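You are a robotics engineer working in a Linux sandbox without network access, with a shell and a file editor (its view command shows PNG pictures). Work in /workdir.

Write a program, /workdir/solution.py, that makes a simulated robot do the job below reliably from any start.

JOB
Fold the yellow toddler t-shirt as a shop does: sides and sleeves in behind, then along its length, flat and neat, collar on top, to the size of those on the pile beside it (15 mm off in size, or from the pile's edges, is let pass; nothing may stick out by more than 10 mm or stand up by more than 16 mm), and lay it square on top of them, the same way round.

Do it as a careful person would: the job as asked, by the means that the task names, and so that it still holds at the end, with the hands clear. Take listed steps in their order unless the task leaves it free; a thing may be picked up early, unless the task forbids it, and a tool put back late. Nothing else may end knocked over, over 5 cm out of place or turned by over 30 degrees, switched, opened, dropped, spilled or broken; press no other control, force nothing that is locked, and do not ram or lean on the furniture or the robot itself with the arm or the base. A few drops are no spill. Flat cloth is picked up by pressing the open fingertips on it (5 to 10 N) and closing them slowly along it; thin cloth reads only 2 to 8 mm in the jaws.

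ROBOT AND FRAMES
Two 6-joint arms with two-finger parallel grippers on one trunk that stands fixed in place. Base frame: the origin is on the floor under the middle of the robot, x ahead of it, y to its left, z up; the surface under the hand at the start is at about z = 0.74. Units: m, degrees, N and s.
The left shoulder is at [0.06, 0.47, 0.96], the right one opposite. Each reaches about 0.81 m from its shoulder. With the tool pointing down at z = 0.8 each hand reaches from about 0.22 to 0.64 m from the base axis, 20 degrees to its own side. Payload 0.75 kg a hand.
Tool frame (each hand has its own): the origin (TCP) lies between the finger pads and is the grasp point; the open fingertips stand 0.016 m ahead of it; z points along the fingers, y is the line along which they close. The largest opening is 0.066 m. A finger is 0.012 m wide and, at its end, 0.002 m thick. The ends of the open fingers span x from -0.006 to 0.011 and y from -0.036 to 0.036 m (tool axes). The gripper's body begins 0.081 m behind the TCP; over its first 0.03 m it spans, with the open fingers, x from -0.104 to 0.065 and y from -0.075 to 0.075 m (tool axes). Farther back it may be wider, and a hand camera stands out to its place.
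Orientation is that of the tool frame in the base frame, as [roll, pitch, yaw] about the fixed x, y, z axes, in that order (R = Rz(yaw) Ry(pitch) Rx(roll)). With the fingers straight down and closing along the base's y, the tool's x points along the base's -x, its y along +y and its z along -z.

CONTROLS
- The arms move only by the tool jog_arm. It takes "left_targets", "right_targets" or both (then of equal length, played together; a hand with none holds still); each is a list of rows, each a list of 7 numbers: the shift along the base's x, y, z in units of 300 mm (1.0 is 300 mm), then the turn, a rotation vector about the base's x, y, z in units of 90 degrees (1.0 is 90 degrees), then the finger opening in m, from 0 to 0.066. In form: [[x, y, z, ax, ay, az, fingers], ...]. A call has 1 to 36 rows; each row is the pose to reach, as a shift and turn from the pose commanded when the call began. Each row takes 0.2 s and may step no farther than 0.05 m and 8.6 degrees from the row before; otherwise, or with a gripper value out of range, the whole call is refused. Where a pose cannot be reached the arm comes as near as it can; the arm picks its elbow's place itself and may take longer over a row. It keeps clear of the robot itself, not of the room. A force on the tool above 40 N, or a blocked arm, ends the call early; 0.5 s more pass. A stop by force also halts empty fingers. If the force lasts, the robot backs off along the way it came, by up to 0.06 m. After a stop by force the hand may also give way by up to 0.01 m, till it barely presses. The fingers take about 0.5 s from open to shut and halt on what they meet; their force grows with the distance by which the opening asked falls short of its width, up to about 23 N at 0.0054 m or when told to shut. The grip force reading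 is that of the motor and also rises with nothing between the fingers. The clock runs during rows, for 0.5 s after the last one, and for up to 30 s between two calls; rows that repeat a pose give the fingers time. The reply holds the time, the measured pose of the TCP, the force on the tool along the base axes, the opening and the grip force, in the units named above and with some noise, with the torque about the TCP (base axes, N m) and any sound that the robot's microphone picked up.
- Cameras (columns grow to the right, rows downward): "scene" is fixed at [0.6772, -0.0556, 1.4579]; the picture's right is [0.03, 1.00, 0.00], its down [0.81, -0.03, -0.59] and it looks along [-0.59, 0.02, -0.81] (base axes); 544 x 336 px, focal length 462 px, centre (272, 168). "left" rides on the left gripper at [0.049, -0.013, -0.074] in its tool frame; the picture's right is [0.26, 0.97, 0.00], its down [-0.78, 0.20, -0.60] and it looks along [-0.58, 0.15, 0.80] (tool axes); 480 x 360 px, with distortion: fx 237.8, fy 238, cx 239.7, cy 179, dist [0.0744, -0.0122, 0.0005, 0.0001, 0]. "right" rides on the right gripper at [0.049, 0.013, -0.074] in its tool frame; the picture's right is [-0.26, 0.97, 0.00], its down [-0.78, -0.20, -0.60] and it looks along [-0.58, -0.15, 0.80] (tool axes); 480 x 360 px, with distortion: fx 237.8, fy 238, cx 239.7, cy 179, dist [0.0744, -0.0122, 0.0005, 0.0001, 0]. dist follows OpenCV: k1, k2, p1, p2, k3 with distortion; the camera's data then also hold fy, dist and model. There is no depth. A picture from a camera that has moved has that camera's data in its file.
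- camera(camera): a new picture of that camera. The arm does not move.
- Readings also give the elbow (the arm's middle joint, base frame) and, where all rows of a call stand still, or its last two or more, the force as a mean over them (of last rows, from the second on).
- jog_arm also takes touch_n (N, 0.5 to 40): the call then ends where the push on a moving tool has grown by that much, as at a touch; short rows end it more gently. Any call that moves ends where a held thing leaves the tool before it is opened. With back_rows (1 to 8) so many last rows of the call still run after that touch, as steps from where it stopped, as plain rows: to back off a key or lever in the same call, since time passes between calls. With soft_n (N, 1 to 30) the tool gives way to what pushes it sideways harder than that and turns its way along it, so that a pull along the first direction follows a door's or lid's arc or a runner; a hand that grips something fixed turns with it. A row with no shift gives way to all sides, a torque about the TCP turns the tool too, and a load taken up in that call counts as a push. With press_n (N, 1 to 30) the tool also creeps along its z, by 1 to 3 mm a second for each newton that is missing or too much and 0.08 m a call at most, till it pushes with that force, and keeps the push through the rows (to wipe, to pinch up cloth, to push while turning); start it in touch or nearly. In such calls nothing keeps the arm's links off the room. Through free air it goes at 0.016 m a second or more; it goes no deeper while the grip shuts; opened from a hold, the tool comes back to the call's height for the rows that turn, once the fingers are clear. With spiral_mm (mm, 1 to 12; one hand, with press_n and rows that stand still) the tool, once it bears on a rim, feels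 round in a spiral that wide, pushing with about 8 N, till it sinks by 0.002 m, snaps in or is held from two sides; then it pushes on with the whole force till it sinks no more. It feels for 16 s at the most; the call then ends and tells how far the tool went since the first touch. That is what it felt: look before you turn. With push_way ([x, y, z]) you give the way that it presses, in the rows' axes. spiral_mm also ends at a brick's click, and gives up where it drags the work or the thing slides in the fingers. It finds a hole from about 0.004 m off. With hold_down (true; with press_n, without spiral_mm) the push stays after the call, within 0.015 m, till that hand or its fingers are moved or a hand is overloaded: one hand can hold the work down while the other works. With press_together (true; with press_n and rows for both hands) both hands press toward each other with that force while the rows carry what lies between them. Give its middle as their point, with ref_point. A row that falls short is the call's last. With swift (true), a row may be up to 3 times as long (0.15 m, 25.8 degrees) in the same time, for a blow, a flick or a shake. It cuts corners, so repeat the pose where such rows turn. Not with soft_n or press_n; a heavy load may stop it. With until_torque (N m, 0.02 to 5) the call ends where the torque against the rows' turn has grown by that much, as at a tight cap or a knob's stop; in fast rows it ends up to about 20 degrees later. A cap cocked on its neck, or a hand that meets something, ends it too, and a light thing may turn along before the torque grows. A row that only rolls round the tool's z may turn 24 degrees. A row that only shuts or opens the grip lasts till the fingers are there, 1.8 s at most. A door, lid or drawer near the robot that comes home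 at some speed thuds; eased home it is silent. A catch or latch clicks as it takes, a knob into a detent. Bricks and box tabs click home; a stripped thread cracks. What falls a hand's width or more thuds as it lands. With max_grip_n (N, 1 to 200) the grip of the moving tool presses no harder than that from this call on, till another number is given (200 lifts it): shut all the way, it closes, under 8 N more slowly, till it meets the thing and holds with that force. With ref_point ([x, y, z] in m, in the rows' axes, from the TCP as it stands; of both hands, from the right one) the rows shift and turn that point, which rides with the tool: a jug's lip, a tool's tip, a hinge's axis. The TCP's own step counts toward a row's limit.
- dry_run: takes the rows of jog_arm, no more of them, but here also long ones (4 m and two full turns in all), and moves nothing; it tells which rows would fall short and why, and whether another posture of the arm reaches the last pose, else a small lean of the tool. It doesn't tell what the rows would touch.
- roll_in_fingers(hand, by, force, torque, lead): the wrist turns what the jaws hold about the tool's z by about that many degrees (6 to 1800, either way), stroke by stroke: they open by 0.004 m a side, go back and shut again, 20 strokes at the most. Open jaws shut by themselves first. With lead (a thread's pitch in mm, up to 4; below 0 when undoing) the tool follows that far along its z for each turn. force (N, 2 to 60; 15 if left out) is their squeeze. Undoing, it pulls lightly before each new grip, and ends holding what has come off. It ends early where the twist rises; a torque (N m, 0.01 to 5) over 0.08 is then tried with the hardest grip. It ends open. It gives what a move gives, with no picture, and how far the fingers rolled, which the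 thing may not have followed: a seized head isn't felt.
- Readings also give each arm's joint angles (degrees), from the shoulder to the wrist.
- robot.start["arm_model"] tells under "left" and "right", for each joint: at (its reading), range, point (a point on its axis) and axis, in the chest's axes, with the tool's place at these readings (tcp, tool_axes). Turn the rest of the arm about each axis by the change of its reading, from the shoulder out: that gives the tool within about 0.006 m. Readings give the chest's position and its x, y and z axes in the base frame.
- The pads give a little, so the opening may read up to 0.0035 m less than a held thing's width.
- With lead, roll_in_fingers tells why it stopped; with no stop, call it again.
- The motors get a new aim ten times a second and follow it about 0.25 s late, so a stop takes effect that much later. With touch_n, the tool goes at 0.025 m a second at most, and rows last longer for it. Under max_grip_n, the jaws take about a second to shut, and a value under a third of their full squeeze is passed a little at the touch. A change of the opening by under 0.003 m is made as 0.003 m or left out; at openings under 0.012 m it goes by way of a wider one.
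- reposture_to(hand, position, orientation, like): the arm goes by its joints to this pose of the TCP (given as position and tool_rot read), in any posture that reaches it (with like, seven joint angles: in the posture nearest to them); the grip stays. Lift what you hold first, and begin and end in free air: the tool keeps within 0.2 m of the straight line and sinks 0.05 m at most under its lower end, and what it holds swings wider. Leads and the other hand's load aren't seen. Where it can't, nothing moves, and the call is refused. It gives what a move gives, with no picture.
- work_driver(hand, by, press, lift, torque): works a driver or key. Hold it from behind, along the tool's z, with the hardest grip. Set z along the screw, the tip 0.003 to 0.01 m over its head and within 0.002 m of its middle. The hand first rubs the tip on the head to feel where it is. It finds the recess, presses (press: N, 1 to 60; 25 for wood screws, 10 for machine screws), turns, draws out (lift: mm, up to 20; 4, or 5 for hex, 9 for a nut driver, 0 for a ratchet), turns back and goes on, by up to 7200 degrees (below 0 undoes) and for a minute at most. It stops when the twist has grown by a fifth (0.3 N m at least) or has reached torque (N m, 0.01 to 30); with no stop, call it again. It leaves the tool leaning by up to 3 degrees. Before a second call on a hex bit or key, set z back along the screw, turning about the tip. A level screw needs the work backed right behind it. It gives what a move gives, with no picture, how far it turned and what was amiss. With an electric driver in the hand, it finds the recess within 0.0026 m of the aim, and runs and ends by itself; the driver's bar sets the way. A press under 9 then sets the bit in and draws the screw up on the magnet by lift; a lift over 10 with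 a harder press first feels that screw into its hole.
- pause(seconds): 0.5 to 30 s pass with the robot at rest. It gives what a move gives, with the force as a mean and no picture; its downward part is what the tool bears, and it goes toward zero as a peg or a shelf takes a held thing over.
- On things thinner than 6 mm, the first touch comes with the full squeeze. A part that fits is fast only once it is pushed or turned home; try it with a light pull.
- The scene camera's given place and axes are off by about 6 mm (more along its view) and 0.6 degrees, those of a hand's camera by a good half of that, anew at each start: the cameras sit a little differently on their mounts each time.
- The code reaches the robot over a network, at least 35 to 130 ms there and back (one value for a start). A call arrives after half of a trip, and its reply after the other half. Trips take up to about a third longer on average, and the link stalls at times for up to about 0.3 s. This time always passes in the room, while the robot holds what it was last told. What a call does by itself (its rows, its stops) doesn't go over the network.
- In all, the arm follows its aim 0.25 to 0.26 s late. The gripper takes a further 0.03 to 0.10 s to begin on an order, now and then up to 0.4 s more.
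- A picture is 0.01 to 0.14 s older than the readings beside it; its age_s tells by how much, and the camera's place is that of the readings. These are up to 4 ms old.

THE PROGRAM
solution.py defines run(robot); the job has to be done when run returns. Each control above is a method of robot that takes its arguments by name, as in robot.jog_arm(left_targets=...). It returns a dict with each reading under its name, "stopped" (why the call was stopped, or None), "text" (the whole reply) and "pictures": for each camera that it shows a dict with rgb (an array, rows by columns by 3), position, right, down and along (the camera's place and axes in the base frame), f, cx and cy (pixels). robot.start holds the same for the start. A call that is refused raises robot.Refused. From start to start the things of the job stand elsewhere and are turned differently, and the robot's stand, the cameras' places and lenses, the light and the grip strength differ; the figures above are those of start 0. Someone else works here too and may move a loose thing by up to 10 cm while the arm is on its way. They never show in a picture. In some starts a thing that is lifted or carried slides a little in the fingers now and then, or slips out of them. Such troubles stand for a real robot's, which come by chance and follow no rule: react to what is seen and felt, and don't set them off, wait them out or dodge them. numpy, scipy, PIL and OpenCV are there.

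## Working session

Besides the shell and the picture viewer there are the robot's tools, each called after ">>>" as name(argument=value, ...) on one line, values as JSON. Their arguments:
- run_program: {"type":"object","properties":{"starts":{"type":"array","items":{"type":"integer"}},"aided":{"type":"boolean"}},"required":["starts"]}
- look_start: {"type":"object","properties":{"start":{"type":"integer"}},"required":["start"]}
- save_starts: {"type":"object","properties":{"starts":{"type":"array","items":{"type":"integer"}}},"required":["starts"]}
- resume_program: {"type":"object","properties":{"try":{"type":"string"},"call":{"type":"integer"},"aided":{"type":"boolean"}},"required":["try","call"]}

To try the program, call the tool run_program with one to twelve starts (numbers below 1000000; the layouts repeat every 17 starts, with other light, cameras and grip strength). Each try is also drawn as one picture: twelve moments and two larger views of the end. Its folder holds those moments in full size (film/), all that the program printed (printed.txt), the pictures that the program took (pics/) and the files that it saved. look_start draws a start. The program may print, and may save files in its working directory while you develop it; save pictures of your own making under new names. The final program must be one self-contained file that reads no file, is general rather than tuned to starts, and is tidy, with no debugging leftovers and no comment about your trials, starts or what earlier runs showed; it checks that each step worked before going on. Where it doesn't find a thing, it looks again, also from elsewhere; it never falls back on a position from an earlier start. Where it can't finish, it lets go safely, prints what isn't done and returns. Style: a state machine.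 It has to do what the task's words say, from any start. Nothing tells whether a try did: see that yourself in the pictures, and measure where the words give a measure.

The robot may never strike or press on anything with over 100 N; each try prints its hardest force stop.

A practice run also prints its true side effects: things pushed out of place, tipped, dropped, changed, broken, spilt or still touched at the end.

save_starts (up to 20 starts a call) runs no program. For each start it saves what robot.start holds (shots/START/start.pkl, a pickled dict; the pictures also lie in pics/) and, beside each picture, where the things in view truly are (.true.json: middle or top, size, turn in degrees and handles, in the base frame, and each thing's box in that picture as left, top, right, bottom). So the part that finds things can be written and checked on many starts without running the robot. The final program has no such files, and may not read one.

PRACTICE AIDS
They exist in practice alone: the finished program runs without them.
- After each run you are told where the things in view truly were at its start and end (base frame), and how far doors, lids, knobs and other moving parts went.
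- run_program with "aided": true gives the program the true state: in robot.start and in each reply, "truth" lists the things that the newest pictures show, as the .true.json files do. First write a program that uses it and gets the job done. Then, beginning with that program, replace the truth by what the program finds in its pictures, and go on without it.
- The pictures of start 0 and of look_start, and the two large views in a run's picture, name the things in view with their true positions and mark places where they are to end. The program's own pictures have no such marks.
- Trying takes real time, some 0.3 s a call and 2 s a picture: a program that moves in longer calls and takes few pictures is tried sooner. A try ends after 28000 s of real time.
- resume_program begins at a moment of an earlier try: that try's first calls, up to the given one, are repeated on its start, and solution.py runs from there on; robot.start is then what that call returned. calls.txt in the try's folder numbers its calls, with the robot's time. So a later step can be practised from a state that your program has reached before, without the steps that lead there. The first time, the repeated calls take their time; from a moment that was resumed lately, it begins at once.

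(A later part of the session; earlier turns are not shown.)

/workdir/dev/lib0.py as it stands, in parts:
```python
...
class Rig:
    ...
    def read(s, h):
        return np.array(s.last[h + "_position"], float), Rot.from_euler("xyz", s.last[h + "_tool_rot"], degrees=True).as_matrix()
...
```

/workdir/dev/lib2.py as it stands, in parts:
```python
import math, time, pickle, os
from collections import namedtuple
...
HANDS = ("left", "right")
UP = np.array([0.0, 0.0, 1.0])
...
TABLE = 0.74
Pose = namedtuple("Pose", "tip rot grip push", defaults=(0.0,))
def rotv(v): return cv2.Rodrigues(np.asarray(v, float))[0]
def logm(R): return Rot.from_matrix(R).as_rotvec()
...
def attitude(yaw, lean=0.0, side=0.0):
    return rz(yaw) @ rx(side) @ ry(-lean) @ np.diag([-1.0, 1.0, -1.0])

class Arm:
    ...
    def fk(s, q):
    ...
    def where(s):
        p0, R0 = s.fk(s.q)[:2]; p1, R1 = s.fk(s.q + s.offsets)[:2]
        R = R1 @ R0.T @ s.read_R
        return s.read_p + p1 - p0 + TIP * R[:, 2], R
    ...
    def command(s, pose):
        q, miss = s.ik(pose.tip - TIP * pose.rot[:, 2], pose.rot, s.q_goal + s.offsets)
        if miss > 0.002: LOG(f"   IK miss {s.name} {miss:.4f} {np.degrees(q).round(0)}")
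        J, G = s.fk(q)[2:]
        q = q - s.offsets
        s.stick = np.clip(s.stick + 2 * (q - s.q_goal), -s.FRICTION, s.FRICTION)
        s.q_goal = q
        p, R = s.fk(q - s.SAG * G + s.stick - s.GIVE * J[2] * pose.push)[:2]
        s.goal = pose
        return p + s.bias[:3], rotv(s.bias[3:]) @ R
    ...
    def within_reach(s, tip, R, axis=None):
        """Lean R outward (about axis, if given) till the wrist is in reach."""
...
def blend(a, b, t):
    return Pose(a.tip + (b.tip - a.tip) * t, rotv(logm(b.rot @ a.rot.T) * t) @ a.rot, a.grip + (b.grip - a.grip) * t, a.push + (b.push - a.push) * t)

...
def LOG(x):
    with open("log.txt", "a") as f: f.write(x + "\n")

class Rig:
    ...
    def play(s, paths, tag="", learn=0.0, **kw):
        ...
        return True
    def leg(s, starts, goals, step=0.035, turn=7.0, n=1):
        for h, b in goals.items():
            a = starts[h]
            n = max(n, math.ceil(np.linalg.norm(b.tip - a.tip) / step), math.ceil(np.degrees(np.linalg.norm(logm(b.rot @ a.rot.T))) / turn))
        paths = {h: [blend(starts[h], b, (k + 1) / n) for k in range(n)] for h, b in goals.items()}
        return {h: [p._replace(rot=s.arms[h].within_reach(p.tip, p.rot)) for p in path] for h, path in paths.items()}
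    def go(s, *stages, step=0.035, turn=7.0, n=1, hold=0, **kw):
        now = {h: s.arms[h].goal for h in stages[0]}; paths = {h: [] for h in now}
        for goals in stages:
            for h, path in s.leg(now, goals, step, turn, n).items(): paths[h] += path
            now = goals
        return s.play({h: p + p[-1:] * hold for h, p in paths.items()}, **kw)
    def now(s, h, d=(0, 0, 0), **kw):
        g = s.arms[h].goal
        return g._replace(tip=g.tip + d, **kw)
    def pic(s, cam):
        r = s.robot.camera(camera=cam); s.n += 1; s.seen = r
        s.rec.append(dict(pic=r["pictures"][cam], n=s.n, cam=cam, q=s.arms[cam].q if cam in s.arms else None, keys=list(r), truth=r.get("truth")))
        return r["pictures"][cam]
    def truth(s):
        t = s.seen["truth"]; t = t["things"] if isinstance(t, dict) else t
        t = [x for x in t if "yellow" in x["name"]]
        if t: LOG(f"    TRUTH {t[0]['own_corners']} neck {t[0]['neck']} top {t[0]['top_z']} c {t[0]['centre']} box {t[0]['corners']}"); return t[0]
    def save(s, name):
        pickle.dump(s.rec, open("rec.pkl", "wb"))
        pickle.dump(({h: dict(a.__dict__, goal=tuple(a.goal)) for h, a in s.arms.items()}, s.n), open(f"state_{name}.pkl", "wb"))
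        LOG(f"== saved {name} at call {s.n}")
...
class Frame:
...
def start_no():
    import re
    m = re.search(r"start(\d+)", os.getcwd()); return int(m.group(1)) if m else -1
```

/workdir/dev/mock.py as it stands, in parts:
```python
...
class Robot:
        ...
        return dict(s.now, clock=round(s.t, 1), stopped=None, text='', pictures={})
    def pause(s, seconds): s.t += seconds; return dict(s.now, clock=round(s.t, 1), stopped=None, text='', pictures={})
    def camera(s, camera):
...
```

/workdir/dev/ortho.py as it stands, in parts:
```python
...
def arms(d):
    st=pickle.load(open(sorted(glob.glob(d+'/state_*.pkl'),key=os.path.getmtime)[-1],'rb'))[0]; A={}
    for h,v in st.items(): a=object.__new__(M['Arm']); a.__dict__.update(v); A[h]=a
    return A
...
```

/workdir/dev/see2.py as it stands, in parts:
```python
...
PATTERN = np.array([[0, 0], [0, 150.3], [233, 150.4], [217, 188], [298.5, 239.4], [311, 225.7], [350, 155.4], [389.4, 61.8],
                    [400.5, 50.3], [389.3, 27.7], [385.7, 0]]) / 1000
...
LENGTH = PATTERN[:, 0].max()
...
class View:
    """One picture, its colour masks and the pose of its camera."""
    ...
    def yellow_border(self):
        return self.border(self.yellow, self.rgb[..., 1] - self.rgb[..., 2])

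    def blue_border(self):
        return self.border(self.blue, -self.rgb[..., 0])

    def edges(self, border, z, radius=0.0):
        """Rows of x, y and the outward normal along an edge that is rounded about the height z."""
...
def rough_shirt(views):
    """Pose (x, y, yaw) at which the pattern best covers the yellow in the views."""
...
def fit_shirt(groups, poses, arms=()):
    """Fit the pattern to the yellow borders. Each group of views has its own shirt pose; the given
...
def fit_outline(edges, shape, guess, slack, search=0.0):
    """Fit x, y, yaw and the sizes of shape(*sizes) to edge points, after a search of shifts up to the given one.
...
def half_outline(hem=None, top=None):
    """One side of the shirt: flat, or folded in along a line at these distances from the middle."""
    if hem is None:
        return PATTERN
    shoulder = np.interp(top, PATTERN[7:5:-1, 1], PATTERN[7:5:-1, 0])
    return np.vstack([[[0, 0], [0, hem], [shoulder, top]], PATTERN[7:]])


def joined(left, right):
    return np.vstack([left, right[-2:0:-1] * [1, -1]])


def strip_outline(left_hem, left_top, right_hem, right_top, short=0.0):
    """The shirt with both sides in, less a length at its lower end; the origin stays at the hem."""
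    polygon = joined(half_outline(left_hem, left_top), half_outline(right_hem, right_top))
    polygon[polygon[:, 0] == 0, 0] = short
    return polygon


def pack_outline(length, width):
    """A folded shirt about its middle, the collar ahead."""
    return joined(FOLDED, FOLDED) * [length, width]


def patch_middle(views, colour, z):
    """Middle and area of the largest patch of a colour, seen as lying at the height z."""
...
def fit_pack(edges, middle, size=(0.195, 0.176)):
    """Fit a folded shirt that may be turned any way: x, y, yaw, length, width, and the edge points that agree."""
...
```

```bash
cd /workdir/dev; python3 - <<'E'
s=open('lib2.py').read()
s=s.replace('''    def leg(s,''','''    def can_reach(s, h, poses):
        arm = copy.copy(s.arms[h]); p0, R0 = arm.sent; rows = []
        for pose in poses:
            p, R = arm.command(pose)
            if arm.miss > 0.002 or arm.q_goal[4] < math.radians(12): return False
            rows.append([*((p - p0) / 0.3).tolist(), *(logm(R @ R0.T) / (math.pi / 2)).tolist(), float(np.clip(pose.grip, 0, 0.066))])
        text = s.robot.dry_run(**{h + "_targets": rows})["text"]; s.n += 1; LOG("    DRY " + text[:200])
        return "every row is in reach" in text
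    def leg(s,''').replace('import math,','import copy, math,').replace('        if miss > 0.002: LOG','        s.miss = miss\n        if miss > 0.002: LOG')
open('lib2.py','w').write(s)
s=open('mock.py').read().replace('see1.py','see2.py').replace("    def pause(","    def dry_run(s, **kw): return dict(text='every row is in reach')\n    def pause(")
open('mock.py','w').write(s)
E
cat > exp3.py <<'E'

Nip = namedtuple("Nip", "at out width rot")
STAGE = Frame([0.282, 0.0], 0)
PILE_TOP = TABLE + 0.04
NECK = PATTERN[-1, 0]

def frame_of(p): return Frame(p[:2], math.degrees(p[2]))
def pose_of(F): return [*F.o[:2], math.radians(F.yaw)]
def placed(F, polygon): return polygon @ F.R[:2, :2].T + F.o[:2]
def tilted(yaw, toward, lean): return rotv(np.cross(toward, UP) * math.radians(lean)) @ attitude(yaw)
def yellow_edges(views, z, radius=0.0): return np.concatenate([v.edges(v.yellow_border(), z, radius) for v in views])
def near(edges, at, radius): return edges[np.linalg.norm(edges[:, :2] - at[:2], axis=1) < radius]
def nip(arm, at, out, width, R, scoop=4.0):
    R = rotv(np.cross(UP, out) * math.radians(scoop)) @ R
    return Nip(at, out, width, arm.within_reach(at + out * 0.025, R, R[:, 1]))
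def jaws(n, share, z, push=0.0):
    y = n.rot[:, 1] * np.sign(n.rot[:, 1] @ n.out); half = n.width * share / 2
    tip = n.at + y * half; tip[2] = n.at[2] + z + abs(y[2]) * half + 0.006 * abs(n.rot[2, 0])
    return Pose(tip, n.rot, 2 * half, push)
def mm(x): return np.round(1000 * np.asarray(x, float)).astype(int).tolist()

class Job:
    def __init__(s, robot, c):
        s.g = Rig(robot); s.arms = s.g.arms; s.c = c; s.folds = {"left": (), "right": ()}
    def things(s):
        t = s.g.seen["truth"]; t = t["things"] if isinstance(t, dict) else t
        return {x["name"].split()[1]: x for x in t}
    def check(s, tag, F):
        T = s.g.truth()
        if T: LOG(f"    FIT {tag} neck err {mm((F.at(NECK + 0.002, 0) - T['neck'])[:2])} at {F.o.round(3)} {F.yaw:.1f}")
    def snap(s, cams=HANDS): return [View(s.g.pic(c), s.arms.get(c)) for c in cams]
    def view(s, poses, tag="view"):
        s.g.go(poses, tag=tag, step=0.045, turn=8)
        return s.snap(list(poses))
    def view_from(s, x, y, z, yaw, lean):
        return s.view({h: Pose(np.array([x, a.side * y, z]), attitude(-a.side * yaw, lean), 0.066) for h, a in s.arms.items()})
    def fit_flat(s, V):
        P, sh = fit_shirt(s.groups + [V], s.poses + [rough_shirt(V)[0]], list(s.arms.values()))
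        for a in s.arms.values(): a.goal = Pose(*a.where(), a.goal.grip)
        s.groups.append(V); s.poses = list(P); s.F = frame_of(P[-1]); s.check("flat", s.F)
    def survey(s):
        V = [View(p, s.arms.get(c)) for c, p in s.g.robot.start["pictures"].items()]
        for v in [(0.42, 0.13, 1.10, 0, 0), (0.34, 0.14, 0.95, 25, -10), (0.42, 0.17, 1.02, 75, 5), (0.50, 0.17, 0.95, 35, 15)]:
            V += s.view_from(*v)
        s.groups, s.poses = [], []; s.fit_flat(V); s.size = np.array([0.199, 0.18]); s.drags = 0
        return "stage"
    def stage(s):
        g, F = s.g, s.F
        if s.drags == 2 or (abs(F.o[0] - STAGE.o[0]) < 0.008 and abs(F.at(0.3, 0)[1]) < 0.016 and abs(F.yaw) < 4.5): return "left_hem"
        def at(Fr, z, push=0):
            tips = {h: Fr.at(0.30, a.side * 0.135, z) for h, a in s.arms.items()}
            return {h: Pose(tips[h], a.within_reach(tips[h], attitude(Fr.yaw - a.side * 45)), 0.0, push) for h, a in s.arms.items()}
        N = Frame(STAGE.o - [0, 0.3 * math.sin(math.radians(-0.1 * F.yaw)), 0], -0.1 * F.yaw); s.drags += 1
        g.go(at(F, 0.03), hold=1, learn=1, tag="hover", step=0.045)
        g.go(at(F, 0.004), at(F, 0.004, 2), at(N, 0.004, 2), at(N, 0.004, 2), at(N, 0.004), at(N, 0.012), at(N, 0.04), step=0.012, tag="drag")
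        s.fit_flat(s.view_from(0.55, 0.15, 0.95, 20, 10) + s.view_from(0.36, 0.14, 1.0, 0, -5))
        return "stage"
    def outline(s): return joined(half_outline(*s.folds["left"]), half_outline(*s.folds["right"]))
    def pinch(s, nips, polygon, edge=(0.743, 0.0), hover=0.04, tag="pinch", force=8, tries=3, depth=0.002, search=0.04, aside={}, keep=None):
        g = s.g; nips = dict(nips); done = {}; base = dict(nips)
        P = lambda f, z, push=0: {h: jaws(n, f, z, push) for h, n in nips.items()}
        for attempt in range(tries):
            for look in range(2):
                g.go({**P(1, hover + 0.03 * (look == 0)), **aside}, {**P(1, hover), **aside}, hold=1, learn=1, tag=tag + " hover", step=0.045, turn=8); far = 0
                for h, n in nips.items():
                    E = near(yellow_edges(s.snap([h]), *edge), n.at, 0.1); shape = polygon - base[h].at[:2]
                    if keep: E = keep(E)
                    p, good = fit_outline(E, lambda: shape, [*n.at[:2], 0], [0.02, 0.02, 0.12 if search > 0.03 else 0.03], search)
                    LOG(f"    NEAR {tag} {h} {mm(p[:2] - base[h].at[:2])} {math.degrees(p[2]):.1f} {len(good)}/{len(E)} span {np.linalg.eigvalsh(good[:, 2:].T @ good[:, 2:]).round()}")
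                    if len(good) >= 20:
                        far = max(far, np.linalg.norm(p[:2] - n.at[:2])); nips[h] = n._replace(at=np.r_[p[:2], n.at[2]] - 0.004 * attempt * n.out)
                if far < 0.045: break
            g.go(P(1, hover * 0.8), P(1, 0.014), P(1, depth), P(1, depth, 2), step=0.015, hold=1, tag=tag + " press")
            for h in nips:
                a = s.arms[h]; give = float(a.fk(a.q)[2][2] ** 2 @ a.GIVE)
                a.bias[2] += np.clip((a.force[2] - force) * give, -0.007, 0.006)
            g.play({h: [jaws(n, f, depth, 2) for f in [1, 1, *np.linspace(1, 0, 9)[1:], 0, 0]] for h, n in nips.items()}, tag=tag + " shut"); s.snap(list(nips))
            LOG("    PINCH " + tag + " " + str({h: s.arms[h].opening for h in nips}))
            for h in list(nips):
                s.arms[h].bias[2] = 0
                if s.arms[h].opening > 0.0008: done[h] = nips.pop(h)
            if not nips: break
            g.go({h: g.now(h, UP * 0.03, push=0, grip=0.02) for h in nips}, tag="again"); aside = {}
        return {**nips, **done}
    def swing(s, ends, height=0.8, n=18, **kw):
        paths = {}
        for h, end in ends.items():
            a = s.g.now(h, push=0); r = np.linalg.norm((end.tip - a.tip)[:2]) / 2; paths[h] = []
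            for t in np.linspace(0, 1, n + 1)[1:]:
                tip = a.tip + (end.tip - a.tip) * (1 - math.cos(math.pi * t)) / 2 + UP * height * r * math.sin(math.pi * t)
                paths[h].append(Pose(tip, s.arms[h].within_reach(tip, blend(a, end, t).rot), 0.0))
        s.g.play(paths, learn=0.7, **kw)
    def let_go(s, hands, ahead, opening, sweep, rise=0.0, tag="off", shift=0.0):
        g = s.g; d = ahead * sweep + UP * rise; first = ahead * shift
        g.go({h: g.now(h, first, grip=opening) for h in hands}, n=2, tag="open")
        g.go({h: g.now(h, d - first) for h in hands}, {h: g.now(h, d - first + UP * 0.06) for h in hands}, step=0.03, n=3, tag=tag)
    def hem(s, h):
        F, a, c = s.F, s.arms[h], s.c; V = a.side * F.R[:, 1]; other = HANDS[a.side > 0]; gather = c["hg"]
        u, v = 0.017, PATTERN[1, 1] - gather
        aside = {other: Pose(np.array([0.33, -a.side * 0.19, 1.0]), attitude(0, -5), 0.066)}
        s.pinch({h: nip(a, F.at(u, a.side * v), V, gather + 0.016, attitude(F.yaw))}, placed(F, s.outline()), tag="hem", aside=aside, search=0.024)
        s.swing({h: Pose(F.at(u + c["du"], a.side * (s.size[1] + 0.016 - v), 0.016), attitude(F.yaw), 0.0)}, n=12, tag="arc"); s.snap([other]); s.g.truth()
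        s.let_go([h], -V, 0.018, c["hs"], c.get("hr", 0.0)); s.snap([other]); s.g.truth()
    def sleeve(s, h):
        F, a, c = s.F, s.arms[h], s.c; U, V = F.R[:, 0], a.side * F.R[:, 1]; other = HANDS[a.side > 0]
        u, v = 0.292, PATTERN[4, 1] - c["sg"]; d = -0.025 * U
        s.pinch({h: nip(a, F.at(u, a.side * v) + d, V, c["sg"] + 0.013, attitude(F.yaw))}, placed(F, s.outline()) + d[:2], tag="sleeve")
        s.swing({h: Pose(F.at(u, a.side * (s.size[1] + 0.022 - v), 0.02 if a.side > 0 else 0.028), attitude(F.yaw), 0.0)}, tag="arc"); s.snap([other]); s.g.truth()
        s.let_go([h], -V, c["so"], c["ss"], 0.004); s.folds[h] = (s.size[1] / 2,) * 2
    def left_hem(s): s.hem("left"); return "left_sleeve"
    def left_sleeve(s):
        s.sleeve("left")
        V = s.view({"left": Pose(np.array([0.54, 0.03, 0.98]), attitude(0, 0), 0.066)}, "half") + s.snap(["right"]); E = yellow_edges(V, 0.744, 0.003)
        p, good = fit_outline(E, lambda a, b: joined(half_outline(a, b), PATTERN), [*pose_of(s.F), *s.folds["left"]], [0.03, 0.03, 0.1, 0.015, 0.015], 0.024)
        LOG(f"    HALF moved {mm(p[:2] - s.F.o[:2])} {math.degrees(p[2]) - s.F.yaw:.1f} folds {mm(p[3:])} {len(good)}/{len(E)}")
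        s.F = frame_of(p); s.folds["left"] = tuple(p[3:]); s.check("half", s.F); s.g.save("half")
        s.g.go({"left": Pose(np.array([0.42, 0.19, 1.0]), attitude(0, 0), 0.066)}, step=0.045, tag="clear")
        return "right_hem"
    def right_hem(s): s.hem("right"); return "right_sleeve"
    def right_sleeve(s):
        s.sleeve("right"); s.g.go({"right": Pose(np.array([0.50, -0.12, 0.92]), attitude(0, 0), 0.066)}, step=0.045, tag="clear")
        return "length"
    def pair(s, F, u, half, z, grip, lean=0.0, tilt=16):
        U, W = F.R[:, 0], F.R[:, 1]
        return {h: Pose(F.at(u, a.side * half, z), rotv(np.cross(U, UP) * math.radians(lean)) @ tilted(F.yaw + a.side * 90, -a.side * W, tilt), grip) for h, a in s.arms.items()}
    def length(s):
        g, c = s.g, s.c
        V = s.view(s.pair(s.F, 0.17, 0.11, 0.21, 0.066), "strip"); E = yellow_edges(V, 0.746, 0.005)
        p, good = fit_outline(E, strip_outline, [*pose_of(s.F), *s.folds["left"], *s.folds["right"], 0], [0.03, 0.03, 0.1, 0.015, 0.015, 0.015, 0.015, 0.005], 0.024)
        LOG(f"    STRIP moved {mm(p[:2] - s.F.o[:2])} {math.degrees(p[2]) - s.F.yaw:.1f} folds {mm(p[3:])} {len(good)}/{len(E)}")
        F = frame_of(p); s.check("strip", F); g.save("strip"); U, W = F.R[:, 0], F.R[:, 1]; polygon = strip_outline(*p[3:]); gather = c["lg"]
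        edge = {"left": p[3], "right": p[5]}; R = s.pair(F, 0, 0, 0, 0)
        nips = s.pinch({h: nip(a, F.at(p[7] + gather, a.side * (edge[h] - c["lv"])), -U, gather + 0.014, R[h].rot, c["ls"]) for h, a in s.arms.items()},
                       placed(F, polygon), edge=(0.746, 0.005), hover=0.045, tag="length", force=7, search=0.016)
        g.save("hem"); T0 = g.truth(); half = (nips["left"].at - nips["right"].at) @ W / 2; grip_u = p[7] + gather
        mid = (nips["left"].at + nips["right"].at) / 2; C = Frame(mid, F.yaw); back = c["back"]
        g.go(*[s.pair(C, u, half, z, 0.0) for u, z in [(0, 0.03), (-0.5 * back, 0.08), (-back, 0.125), (0.01 - back, 0.16), (0.08 - back, 0.172), (0.16 - back, 0.155)]], step=0.028, learn=0.5, tag="pull")
        at = F.at(NECK - 0.045 - back, 0); E = near(yellow_edges(s.snap(), 0.746, 0.005), at, 0.14); shape = polygon - [NECK, 0]
        q, good = fit_outline(E, lambda: shape, [*at[:2], p[2]], [0.03, 0.02, 0.05], 0.04)
        LOG(f"    COLLAR {mm(q[:2] - at[:2])} {math.degrees(q[2] - p[2]):.1f} {len(good)}/{len(E)} held {[a.opening for a in s.arms.values()]}")
        F = frame_of(q); F = Frame(F.at(-NECK, 0), F.yaw); s.check("collar", F); g.pic("scene")
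        F = Frame(F.at(0, (p[4] - p[6]) / 2), F.yaw); U = F.R[:, 0]; end = LENGTH - c["short"] - grip_u; z = c["lz"]
        g.go(s.pair(F, end - 0.055, half, 0.125, 0.0), s.pair(F, end - 0.02, half, 0.08, 0.0, c["ll"] / 2), s.pair(F, end, half, z, 0.0, c["ll"]), step=0.022, hold=1, learn=0.8, tag="over"); s.snap(); g.truth()
        s.let_go(HANDS, U, c["lo"], c["lsw"], 0.004)
        V = s.view(s.pair(F, 0.29, 0.10, 0.17, 0.066), "pack"); g.pic("scene"); g.truth()
        M = Frame(F.at(LENGTH - s.size[0] / 2, 0), F.yaw)
        def corners(E):
            u, v = ((E[:, :2] - M.o[:2]) @ M.R[:2, :2]).T
            return E[(u > -0.05) | (abs(v) > 0.06)]
        E = corners(yellow_edges(V, 0.753, 0.010)); s.corners = corners
        p, good = fit_outline(E, pack_outline, [*pose_of(M), *s.size], [0.01, 0.01, 0.05, 0.015, 0.01])
        LOG(f"    PACK {mm(p[:2] - M.o[:2])} {math.degrees(p[2]) - M.yaw:.1f} size {mm(p[3:])} at {p[:2].round(3)} {len(good)}/{len(E)}")
        s.pack, s.pack_size, s.collar = frame_of(p), p[3:], F; g.save("pack")
        return "pile"
    def over_pile(s, P): return Pose(P.at(0.0, 0.035, 0.19), tilted(P.yaw - 90, P.R[:, 1], 8), 0.066)
    def pile(s):
        g = s.g
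        g.go({"left": Pose(np.array([0.40, 0.25, 0.90]), attitude(0, 0), 0.066), "right": Pose(np.array([0.40, -0.33, 1.05]), attitude(-90, -5), 0.066)}, step=0.045, turn=8, tag="pile0")
        V = s.snap(["right"]); middle, area = patch_middle(V, "blue", PILE_TOP - 0.01); B = s.things()["blue"]
        for k in range(2):
            E = np.concatenate([v.edges(v.blue_border(), PILE_TOP - 0.009, 0.008) for v in V]); p, good = fit_pack(E, middle); s.P = frame_of(p); s.P.o[2] = PILE_TOP
            LOG(f"    PILE err {mm(p[:2] - B['centre'][:2])} {s.P.yaw - B['yaw'] - 90:.1f} size {mm(p[3:])} {len(good)}/{len(E)} {B['centre']} {B['yaw'] + 90}")
            s.T = Frame(B["centre"], B["yaw"] + 90); s.T.o[2] = PILE_TOP
            if np.linalg.norm(s.T.o - s.P.o) > 0.015 or abs(s.T.yaw - s.P.yaw) > 4: s.P = s.T
            if k == 0: V = s.view({"right": s.over_pile(s.P)}, "pile1")
        return "pick"
    def pick(s):
        g, c, a = s.g, s.c, s.arms["right"]; F = s.pack; U = F.R[:, 0]; L = s.pack_size[0]; inner = c["inner"]
        g.go({"right": Pose(F.at(-L / 2, -0.1, 0.15), attitude(F.yaw + 20), 0.066)}, step=0.045, turn=8, tag="back")
        n = s.pinch({"right": nip(a, F.at(inner - L / 2, 0), -U, inner + 0.018, attitude(F.yaw + 90), c["es"])}, placed(F, pack_outline(*s.pack_size)),
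                    edge=(0.753, 0.01), hover=0.06, tag="edge", depth=0.005, force=6, search=0.0, keep=s.corners)["right"]
        g.pic("scene"); g.truth(); g.save("edge")
        s.hang = (s.collar.at(LENGTH, 0) - n.at) @ U; LOG(f"    HANG {s.hang:.3f}")
        b = g.now("right", push=0); R = attitude(F.yaw + 90)
        g.go(*[{"right": Pose(b.tip + U * u + UP * z, blend(b, b._replace(rot=R), t).rot, 0.0)} for u, z, t in [(0, 0.06, 0), (0.02, 0.13, 0.4), (0.06, 0.19, 0.8), (0.07, 0.235, 1)]], step=0.03, tag="lift")
        s.snap(["left"]); g.truth()
        return "lay"
    def result(s, tag):
        T = s.g.truth(); loc = lambda q: mm((np.array(q) - s.T.o) @ s.T.R); B = s.things().get("blue", {})
        if T: LOG(f"    RESULT {tag} top {mm(T['top_z'] - 0.78)} c {loc(T['centre'])} box {[loc(q) for q in T['corners']]} neck {loc(T['neck'])} own {[loc(q) for q in T['own_corners']]} blue {B.get('centre')} {B.get('yaw')}")
    def inspect(s, tag, sides=True):
        g, P = s.g, s.P
        s.view({"right": s.over_pile(P)}, tag + " top"); s.result(tag)
        if sides:
            side = Pose(P.at(0.02, 0.19, 0.0), attitude(P.yaw - 90, 25), 0.066)
            g.go({"right": side._replace(tip=side.tip + UP * 0.10)}, {"right": side}, step=0.045, turn=8, tag=tag + " side"); g.pic("right")
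            g.go({"right": g.now("right", UP * 0.10)}, step=0.045, tag="up")
    def lay(s):
        g, c, P = s.g, s.c, s.P; D = P.R[:, 0]; hang = s.hang; end = s.size[0] / 2 - hang + c["slack"]
        way = [(0.10 + c["drag"], hang + 0.035, 0), (0.10 + c["drag"], hang - 0.005, 0)] + [(end + u, z, t) for u, z, t in c["way"]]
        way[2:] = [(u, min(z, hang - 0.015), t) for u, z, t in way[2:]]
        path = lambda lean: [Pose(P.at(u, 0, z), tilted(P.yaw - 90, D, lean * t), 0.0) for u, z, t in way]
        g.go({"right": Pose((g.now("right").tip + path(0)[0].tip) / 2 + UP * 0.01, attitude(0), 0.0)}, {"right": path(0)[0]}, turn=7, hold=2, learn=0.7, tag="carry"); g.pic("scene"); g.truth()
        for lean in range(c["lean"], -31, -10):
            last = path(lean)[-1]
            if g.can_reach("right", path(lean)[1:] + [last._replace(tip=last.tip - D * max(0.012, c["sw"]))]): break
        LOG(f"    LEAN {lean} held {s.arms['right'].opening}"); g.save("carry")
        g.go(*[{"right": p} for p in path(lean)[1:]], step=0.018, hold=1, learn=0.7, tag="lay"); g.pic("scene"); g.pic("right"); s.result("held")
        s.let_go(["right"], -D, c["eo"], max(0.012, c["sw"]), c.get("er", 0.004), shift=0.012)
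        s.inspect("laid"); g.save("laid")
        return "pat"
    def pat(s):
        g, c, P = s.g, s.c, s.P; path = []
        at = lambda u, v, z, yaw=-90, grip=0.066, push=0: {"right": Pose(P.at(u, v, z), tilted(P.yaw + yaw, P.R[:, 0], -10 * (P.at(u, v)[0] < 0.27)), grip, push)}
        if c["pat"] == "poke":
            g.go(at(-0.04, 0.06, 0.06), hold=1, learn=1, step=0.045, turn=8, tag="pat hover")
            for u, v in [(-0.045, 0.062), (-0.045, 0), (-0.045, -0.062), (0.03, -0.03), (0.03, 0.03)]: path += [at(u, v, 0.055), at(u, v, 0.012), at(u, v, 0.012), at(u, v, 0.055)]
            g.go(*path, step=0.03, tag="pat")
        if c["pat"] == "stroke":
            g.go(at(-0.045, 0.0, 0.06), hold=1, learn=1, step=0.045, turn=8, tag="pat hover")
            for v in (1, -1): path += [at(-0.045, 0, 0.055), at(-0.045, 0, 0.026), at(-0.045, 0.10 * v, 0.026), at(-0.045, 0.10 * v, 0.055)]
            g.go(*path, step=0.025, tag="pat")
        if c["pat"] == "back":
            g.go(at(0.0, 0.0, 0.06, 0), hold=1, learn=1, step=0.045, turn=8, tag="pat hover"); far = max(-0.10, (0.235 - P.o[0]) / P.R[0, 0])
            for v in (0.04, -0.04): path += [at(0.0, v, 0.055, 0), at(0.0, v, 0.027, 0), at(far, v, 0.027, 0), at(far, v, 0.055, 0)]
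            g.go(*path, step=0.025, tag="pat")
        s.inspect("patted"); g.save("patted")
        g.go(at(0, 0, 0.06), hold=1, learn=1, step=0.045, turn=8, tag="nudge hover"); z = c["nz"]
        g.go(at(0, 0, z), hold=1, step=0.02, tag="nudge press")
        g.go(at(0.0, 0.015, z, -84), at(0.0, 0.015, z, -84), at(0.0, 0.015, 0.06, -84), step=0.006, turn=2, tag="nudge")
        s.inspect("nudged", False); g.save("end")
        return None
E
cat > e9.py <<'E'
ARC = [(0.14, 0.15, 0), (0.095, 0.11, 0.4), (0.055, 0.06, 0.8), (0.025, 0.028, 1), (0, 0.02, 1)]
LOW = [(0.16, 0.13, 0), (0.11, 0.08, 0.5), (0.07, 0.04, 1), (0.04, 0.025, 1), (0, 0.02, 1)]
HIGH = [(0.12, 0.155, 0), (0.055, 0.12, 0.4), (0.02, 0.075, 0.8), (0.004, 0.04, 1), (0, 0.02, 1)]
BASE = dict(hg=0.023, du=0.0, hs=0.035, sg=0.025, so=0.02, ss=0.025, lg=0.022, lv=0.022, ls=6, back=0.045, short=0.02, lz=0.04, ll=0, lo=0.024, lsw=0.025,
            inner=0.028, es=4, slack=0.006, drag=0.02, way=ARC, lean=0, eo=0.035, sw=0.03, pat="poke", nz=0.010)
VARIANTS = [
    dict(),
    dict(inner=0.022, way=HIGH, pat="stroke", lg=0.017, ss=0.0, so=0.04),
    dict(inner=0.036, lean=20, pat="back", lsw=0.0, lo=0.045, du=0.006),
    dict(inner=0.022, way=LOW, sw=0.0, lz=0.032, hs=0.0, nz=0.006),
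    dict(inner=0.028, way=HIGH, lean=30, drag=0.05, pat="stroke", ls=10, sg=0.021),
    dict(inner=0.028, way=LOW, lean=20, drag=0.05, pat="back", lg=0.017, lsw=0.0, lo=0.045, du=0.006, nz=0.014),
    dict(inner=0.036, way=HIGH, drag=0.05, sw=0.04, ll=-15, ss=0.0, so=0.04, hg=0.02),
    dict(inner=0.018, es=8, sw=0.0, eo=0.05, pat="stroke", lg=0.028, lv=0.018, nz=0.006),
    dict(inner=0.044, lean=30, way=LOW, sw=0.04, pat="back", lv=0.028, ll=-15, sg=0.021, hs=0.0),
    dict(inner=0.022, lean=30, drag=0.0, lz=0.032, lg=0.017, ls=10, hg=0.02, nz=0.014),
    dict(inner=0.028, es=12, way=HIGH, sw=0.0, eo=0.05, pat="stroke", lsw=0.0, lo=0.045, lz=0.032, du=0.006),
    dict(inner=0.036, es=12, way=ARC, drag=0.05, pat="back", ll=-15, lsw=0.035, ss=0.035, nz=0.006),
]
def run(robot):
    c = dict(BASE, **VARIANTS[(start_no() // 17) % 12]); LOG(str(VARIANTS[(start_no() // 17) % 12]))
    job = Job(robot, c); state = "survey"
    try:
        while state: state = getattr(job, state)()
    finally: job.g.save("last")
E
cat lib2.py see2.py exp3.py e9.py > ../solution.py; python3 mock.py 613 2>&1 | tail; grep -v "^    [lr] tip" /tmp/mock/start613/log.txt | grep -v TRUTH | cut -c1-160
```

```text
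done, sim time 162.6
{}
[1 view] t=1.6 
[4 view] t=3.0 
[7 view] t=5.0 
[10 view] t=6.8 
    FIT flat neck err [-10, 3] at [ 0.221 -0.01   0.74 ] 2.0
[13 hover] t=8.4 
[14 drag] t=12.2 
[15 view] t=13.6 
[18 view] t=15.2 
    FIT flat neck err [39, 2] at [0.271 0.002 0.74 ] 0.2
[21 hover] t=17.6 
[22 drag] t=20.6 
[23 view] t=22.0 
[26 view] t=23.6 
    FIT flat neck err [40, 1] at [0.271 0.001 0.74 ] 0.1
[29 hem hover] t=25.6 
    NEAR hem left [1, 1] 0.0 193/193 span [ 68. 125.]
[31 hem press] t=27.4 
[32 hem shut] t=30.4 
    PINCH hem {'left': 0.002}
[34 arc] t=33.4 
[36 open] t=34.4 
[37 off] t=36.2 
[39 sleeve hover] t=38.8 
    NEAR sleeve left [26, -1] 0.0 151/151 span [65. 86.]
[41 sleeve press] t=40.8 
[42 sleeve shut] t=43.8 
    PINCH sleeve {'left': 0.002}
[44 arc] t=48.0 
[46 open] t=49.0 
[47 off] t=50.8 
[48 half] t=52.4 
    HALF moved [-2, -1] 0.1 folds [90, 90] 294/384
    FIT half neck err [38, 1] at [0.269 0.001 0.74 ] 0.2
== saved half at call 50
[51 clear] t=54.0 
[52 hem hover] t=56.0 
    NEAR hem right [3, 0] 0.1 194/194 span [ 68. 126.]
[54 hem press] t=57.8 
[55 hem shut] t=60.8 
    PINCH hem {'right': 0.002}
[57 arc] t=63.8 
[59 open] t=64.8 
[60 off] t=66.6 
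[62 sleeve hover] t=69.2 
    NEAR sleeve right [27, 1] -0.1 152/152 span [64. 88.]
[64 sleeve press] t=71.2 
[65 sleeve shut] t=74.2 
    PINCH sleeve {'right': 0.002}
[67 arc] t=78.4 
[69 open] t=79.4 
[70 off] t=81.2 
[71 clear] t=83.0 
[72 strip] t=86.0 
    STRIP moved [-2, -9] 1.2 folds [109, 90, 90, 90, 6] 176/623
    FIT strip neck err [36, 0] at [ 0.267 -0.008  0.74 ] 1.4
== saved strip at call 74
[75 length hover] t=88.0 
    NEAR length left [-1, 49] -0.5 195/195 span [ 77. 118.]
    NEAR length right [-1, -47] -1.3 189/190 span [ 71. 118.]
[78 length hover] t=89.4 
    NEAR length left [-1, 51] 0.5 176/176 span [84. 92.]
    NEAR length right [-1, -50] -1.1 178/178 span [87. 91.]
[81 length press] t=91.2 
[82 length shut] t=94.2 
    PINCH length {'left': 0.002, 'right': 0.002}
== saved hem at call 84
[85 pull] t=97.4 
    COLLAR [0, 0] 0.0 0/0 held [0.002, 0.002]
    FIT collar neck err [-54, -2] at [ 0.177 -0.01   0.74 ] 1.4
[89 over] t=100.2 
[92 open] t=101.2 
[93 off] t=103.0 
[94 pack] t=104.2 
    PACK [0, 0] 0.0 size [199, 180] at [ 0.478 -0.003] 0/559
== saved pack at call 97
[98 pile0] t=107.2 
    turns [112. 110. 114. 125.]
    PILE err [-3, 1] 180.0 size [212, 187] 165/224 [0.45, -0.418, 0.77] 17.0
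[100 pile1] t=108.4 
    turns [157. 160. 165. 168.]
    PILE err [-3, 1] 179.9 size [213, 187] 217/296 [0.45, -0.418, 0.77] 17.0
[102 back] t=111.4 
[103 edge hover] t=114.2 
    NEAR edge right [0, 0] 0.0 0/0 span [0. 0.]
[105 edge press] t=116.2 
[106 edge shut] t=119.2 
    PINCH edge {'right': 0.002}
== saved edge at call 108
    HANG 0.171
[109 lift] t=121.8 
[111 carry] t=127.8 
    DRY every row is in reach
    LEAN 0 held 0.002
== saved carry at call 113
[114 lay] t=132.4 
    RESULT held top -32 c [111, 399, -38] box [[269, 594, -37], [-47, 599, -38], [-127, 309, -38], [146, 151, -37]] neck [284, 351, -38] own [[-127, 309, -38], 
[117 open] t=133.4 
[118 off] t=135.2 
[119 laid top] t=136.6 
    RESULT laid top -32 c [111, 399, -38] box [[269, 594, -37], [-47, 599, -38], [-127, 309, -38], [146, 151, -37]] neck [284, 351, -38] own [[-127, 309, -38], 
[121 laid side] t=138.8 
[123 up] t=140.0 
== saved laid at call 123
[124 pat hover] t=141.6 
[125 pat] t=146.0 
[126 pat] t=150.2 
[127 patted top] t=151.6 
    RESULT patted top -32 c [111, 399, -38] box [[269, 594, -37], [-47, 599, -38], [-127, 309, -38], [146, 151, -37]] neck [284, 351, -38] own [[-127, 309, -38]
[129 patted side] t=153.8 
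[131 up] t=155.0 
== saved patted at call 131
[132 nudge hover] t=156.8 
[133 nudge press] t=158.2 
[134 nudge] t=161.4 
[135 nudged top] t=162.6 
    RESULT nudged top -32 c [111, 399, -38] box [[269, 594, -37], [-47, 599, -38], [-127, 309, -38], [146, 151, -37]] neck [284, 351, -38] own [[-127, 309, -38]
== saved end at call 136
== saved last at call 136
```

```bash
cd /workdir/dev; wc -l lib2.py see2.py exp3.py e9.py; cat lib2.py
```

```text
  190 lib2.py
  297 see2.py
  222 exp3.py
   25 e9.py
  734 total
import copy, math, time, pickle, os
from collections import namedtuple
import numpy as np, cv2
from scipy.spatial.transform import Rotation as Rot

HANDS = ("left", "right")
UP = np.array([0.0, 0.0, 1.0])
TIP = 0.016
WRIST = 0.200 + TIP
REACH = 0.590
TABLE = 0.74
Pose = namedtuple("Pose", "tip rot grip push", defaults=(0.0,))

def rotv(v): return cv2.Rodrigues(np.asarray(v, float))[0]
def logm(R): return Rot.from_matrix(R).as_rotvec()
def unit(v): v = np.asarray(v, float); return v / np.linalg.norm(v)
def rz(d): return rotv([0, 0, math.radians(d)])
def ry(d): return rotv([0, math.radians(d), 0])
def rx(d): return rotv([math.radians(d), 0, 0])
def attitude(yaw, lean=0.0, side=0.0):
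    return rz(yaw) @ rx(side) @ ry(-lean) @ np.diag([-1.0, 1.0, -1.0])

class Arm:
    JOINTS = [0, 1, 3, 4, 5, 6]
    SAG = np.radians([0, 0.14, 0.14, 0.6, 0.6, 0])
    FRICTION = np.radians([0.24, 0.63, 0.46, 0.12, 0.06, 0.31])
    GIVE = 1 / np.array([200, 250, 200, 65, 65, 16])
    def __init__(s, name, start):
        s.name = name; s.side = 1 if name == "left" else -1
        m = start["arm_model"][name]; chest = np.array(start["chest position"]); idx = s.JOINTS
        s.q0 = np.radians(np.array(m["at"])[idx]); s.limits = np.radians(np.array(m["range"])[idx])
        s.points = np.array(m["point"])[idx] + chest
        s.axes = np.array([unit(a) for a in np.array(m["axis"])[idx]])
        s.tcp0 = np.array(m["tcp"]) + chest
        s.rot0 = Rot.from_matrix(np.array(m["tool_axes"]).T).as_matrix()
        s.shoulder = s.points[1]
        s.offsets = np.zeros(6); s.mount = np.zeros(6); s.stick = np.zeros(6); s.bias = np.zeros(6)
        s.take(start); s.resync()
        p = start["pictures"][name]
        s.camera = (s.read_R.T @ (p["position"] - s.read_p), s.read_R.T @ Rot.from_matrix(np.array([p["right"], p["down"], p["along"]]).T).as_matrix())
    def fk(s, q):
        R, t, P, A = np.eye(3), np.zeros(3), [], []
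        for point, axis, angle in zip(s.points, s.axes, q - s.q0):
            P.append(R @ point + t); A.append(R @ axis)
            turn = rotv(axis * angle)
            t = t + R @ (point - turn @ point); R = R @ turn
        P, A, p, R = np.array(P), np.array(A), R @ s.tcp0 + t, R @ s.rot0
        J = np.vstack([np.cross(A, p - P).T, A.T])
        G = np.zeros(6)
        for c, w, n in (((P[1] + P[2]) / 2, 7.8, 2), ((P[2] + P[4]) / 2, 8.8, 4), (P[4] + 0.09 * R[:, 2], 7.8, 6)):
            G[:n] += w * ((c - P[:n])[:, 0] * A[:n, 1] - (c - P[:n])[:, 1] * A[:n, 0])
        return p, R, J, G
    def ik(s, p, R, q):
        w = np.array([1, 1, 1, 0.2, 0.2, 0.2])
        for _ in range(40):
            pp, RR, J, _ = s.fk(q)
            e = w * np.r_[p - pp, cv2.Rodrigues(R @ RR.T)[0].ravel()]
            if np.linalg.norm(e) < 1e-4: break
            J = J * w[:, None]
            dq = J.T @ np.linalg.solve(J @ J.T + 2e-5 * np.eye(6), e)
            q = np.clip(q + dq * min(1, 0.3 / np.abs(dq).max()), s.limits[:, 0], s.limits[:, 1])
        return q, np.linalg.norm(e)
    def take(s, r):
        s.q = np.radians(np.array(r[s.name + "_joint angles"])[s.JOINTS])
        s.read_p = np.array(r[s.name + "_position"], float)
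        s.read_R = Rot.from_euler("xyz", r[s.name + "_tool_rot"], degrees=True).as_matrix()
        s.opening = r[s.name + "_opening"]; s.force = np.array(r[s.name + "_ft_force"])
    def where(s):
        p0, R0 = s.fk(s.q)[:2]; p1, R1 = s.fk(s.q + s.offsets)[:2]
        R = R1 @ R0.T @ s.read_R
        return s.read_p + p1 - p0 + TIP * R[:, 2], R
    def resync(s):
        s.stick = np.zeros(6); s.bias = np.zeros(6); s.q_goal = s.q.copy()
        s.goal = Pose(*s.where(), min(s.opening, 0.066))
        s.sent = s.command(s.goal)
    def command(s, pose):
        q, miss = s.ik(pose.tip - TIP * pose.rot[:, 2], pose.rot, s.q_goal + s.offsets)
        s.miss = miss
        if miss > 0.002: LOG(f"   IK miss {s.name} {miss:.4f} {np.degrees(q).round(0)}")
        J, G = s.fk(q)[2:]
        q = q - s.offsets
        s.stick = np.clip(s.stick + 2 * (q - s.q_goal), -s.FRICTION, s.FRICTION)
        s.q_goal = q
        p, R = s.fk(q - s.SAG * G + s.stick - s.GIVE * J[2] * pose.push)[:2]
        s.goal = pose
        return p + s.bias[:3], rotv(s.bias[3:]) @ R
    def error(s):
        tip, R = s.where()
        return np.r_[s.goal.tip - tip, logm(s.goal.rot @ R.T)]
    def within_reach(s, tip, R, axis=None):
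        """Lean R outward (about axis, if given) till the wrist is in reach."""
        out = np.cross(tip - s.shoulder, UP)
        axis = unit(out) if axis is None else axis * np.sign(axis @ out)
        for lean in np.radians(np.arange(0, 60, 0.5)):
            Q = rotv(axis * lean) @ R
            if np.linalg.norm(tip - WRIST * Q[:, 2] - s.shoulder) <= REACH: break
        return Q

def blend(a, b, t):
    return Pose(a.tip + (b.tip - a.tip) * t, rotv(logm(b.rot @ a.rot.T) * t) @ a.rot, a.grip + (b.grip - a.grip) * t, a.push + (b.push - a.push) * t)

_log = []
def LOG(x):
    with open("log.txt", "a") as f: f.write(x + "\n")

class Rig:
    def __init__(s, robot):
        s.robot = robot; s.seen = s.last = robot.start; s.n = 0; s.rec = []
        s.arms = {h: Arm(h, robot.start) for h in HANDS}
    def take(s, r):
        s.last = r; s.n += 1
        for a in s.arms.values(): a.take(r)
    def play(s, paths, tag="", learn=0.0, **kw):
        n = len(next(iter(paths.values()))); size = math.ceil(n / math.ceil(n / 36))
        for k in range(0, n, size):
            args = {}
            for h, path in paths.items():
                arm = s.arms[h]; p0, R0 = arm.sent; rows = []
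                for pose in path[k:k + size]:
                    p, R = arm.command(pose)
                    dp, dw = p - arm.sent[0], logm(R @ arm.sent[1].T)
                    f = min(1, 0.049 / (np.linalg.norm(dp) + 1e-9), 0.148 / (np.linalg.norm(dw) + 1e-9))
                    p, R = arm.sent = arm.sent[0] + f * dp, rotv(f * dw) @ arm.sent[1]
                    rows.append([*((p - p0) / 0.3).tolist(), *(logm(R @ R0.T) / (math.pi / 2)).tolist(), float(np.clip(pose.grip, 0, 0.066))])
                args[h + "_targets"] = rows
            s.take(s.robot.jog_arm(**args, **kw))
            L = s.last
            LOG(f"[{s.n} {tag}] t={L['clock']} " + " | ".join(l[:200] for l in L["text"].split("\n") if "row" in l or "sound" in l or "heard" in l))
            for h in paths:
                a = s.arms[h]; e = a.error()
                LOG(f"    {h[0]} tip={np.round(a.where()[0],4).tolist()} err={np.round(-1000*e[:3],1).tolist()} rerr={np.round(-np.degrees(e[3:]),1).tolist()} F={L[h+'_ft_force']} o={a.opening} g={L[h+'_finger_force']} q={np.degrees(a.q).round().astype(int).tolist()}")
                s.rec.append(dict(n=s.n, tag=tag, h=h, q=a.q, q_goal=a.q_goal, sent=a.sent, bias=a.bias.copy(), read={k: v for k, v in L.items() if k != "pictures"}, goal=tuple(a.goal)))
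            if L["stopped"] or "out of reach" in L["text"]:
                for h in paths:
                    g = s.arms[h].goal.grip; s.arms[h].resync(); s.arms[h].goal = s.arms[h].goal._replace(grip=g)
                return False
        for h in paths:
            a = s.arms[h]; e = a.error()
            a.bias += learn * np.r_[e[:3] - np.cross(e[3:], TIP * a.goal.rot[:, 2]), e[3:]]
        return True
    def can_reach(s, h, poses):
        arm = copy.copy(s.arms[h]); p0, R0 = arm.sent; rows = []
        for pose in poses:
            p, R = arm.command(pose)
            if arm.miss > 0.002 or arm.q_goal[4] < math.radians(12): return False
            rows.append([*((p - p0) / 0.3).tolist(), *(logm(R @ R0.T) / (math.pi / 2)).tolist(), float(np.clip(pose.grip, 0, 0.066))])
        text = s.robot.dry_run(**{h + "_targets": rows})["text"]; s.n += 1; LOG("    DRY " + text[:200])
        return "every row is in reach" in text
    def leg(s, starts, goals, step=0.035, turn=7.0, n=1):
        for h, b in goals.items():
            a = starts[h]
            n = max(n, math.ceil(np.linalg.norm(b.tip - a.tip) / step), math.ceil(np.degrees(np.linalg.norm(logm(b.rot @ a.rot.T))) / turn))
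        paths = {h: [blend(starts[h], b, (k + 1) / n) for k in range(n)] for h, b in goals.items()}
        return {h: [p._replace(rot=s.arms[h].within_reach(p.tip, p.rot)) for p in path] for h, path in paths.items()}
    def go(s, *stages, step=0.035, turn=7.0, n=1, hold=0, **kw):
        now = {h: s.arms[h].goal for h in stages[0]}; paths = {h: [] for h in now}
        for goals in stages:
            for h, path in s.leg(now, goals, step, turn, n).items(): paths[h] += path
            now = goals
        return s.play({h: p + p[-1:] * hold for h, p in paths.items()}, **kw)
    def now(s, h, d=(0, 0, 0), **kw):
        g = s.arms[h].goal
        return g._replace(tip=g.tip + d, **kw)
    def pic(s, cam):
        r = s.robot.camera(camera=cam); s.n += 1; s.seen = r
        s.rec.append(dict(pic=r["pictures"][cam], n=s.n, cam=cam, q=s.arms[cam].q if cam in s.arms else None, keys=list(r), truth=r.get("truth")))
        return r["pictures"][cam]
    def truth(s):
        t = s.seen["truth"]; t = t["things"] if isinstance(t, dict) else t
        t = [x for x in t if "yellow" in x["name"]]
        if t: LOG(f"    TRUTH {t[0]['own_corners']} neck {t[0]['neck']} top {t[0]['top_z']} c {t[0]['centre']} box {t[0]['corners']}"); return t[0]
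    def save(s, name):
        pickle.dump(s.rec, open("rec.pkl", "wb"))
        pickle.dump(({h: dict(a.__dict__, goal=tuple(a.goal)) for h, a in s.arms.items()}, s.n), open(f"state_{name}.pkl", "wb"))
        LOG(f"== saved {name} at call {s.n}")
    def load(s, path):
        d, s.n = pickle.load(open(path, "rb"))
        for h, a in s.arms.items(): a.__dict__.update(d[h]); a.goal = Pose(*a.goal)

class Frame:
    def __init__(s, o, yaw): s.o = np.array([o[0], o[1], TABLE]); s.yaw = yaw; s.R = rz(yaw)
    def at(s, u, v, z=0.0): return s.o + s.R @ np.array([u, v, z])
def true_frame(T):
    c = np.array(T["own_corners"])[:, :2]; o = (c[0] + c[1]) / 2; v = (c[1] - c[0]) + (c[2] - c[3])
    u = unit((c[2] + c[3]) / 2 - o) + unit(np.array(T["neck"][:2]) - o) + 2 * unit([v[1], -v[0]]); u = unit(u)
    return Frame(o - 0.0028 * u, math.degrees(math.atan2(u[1], u[0])))
def start_no():
    import re
    m = re.search(r"start(\d+)", os.getcwd()); return int(m.group(1)) if m else -1
```

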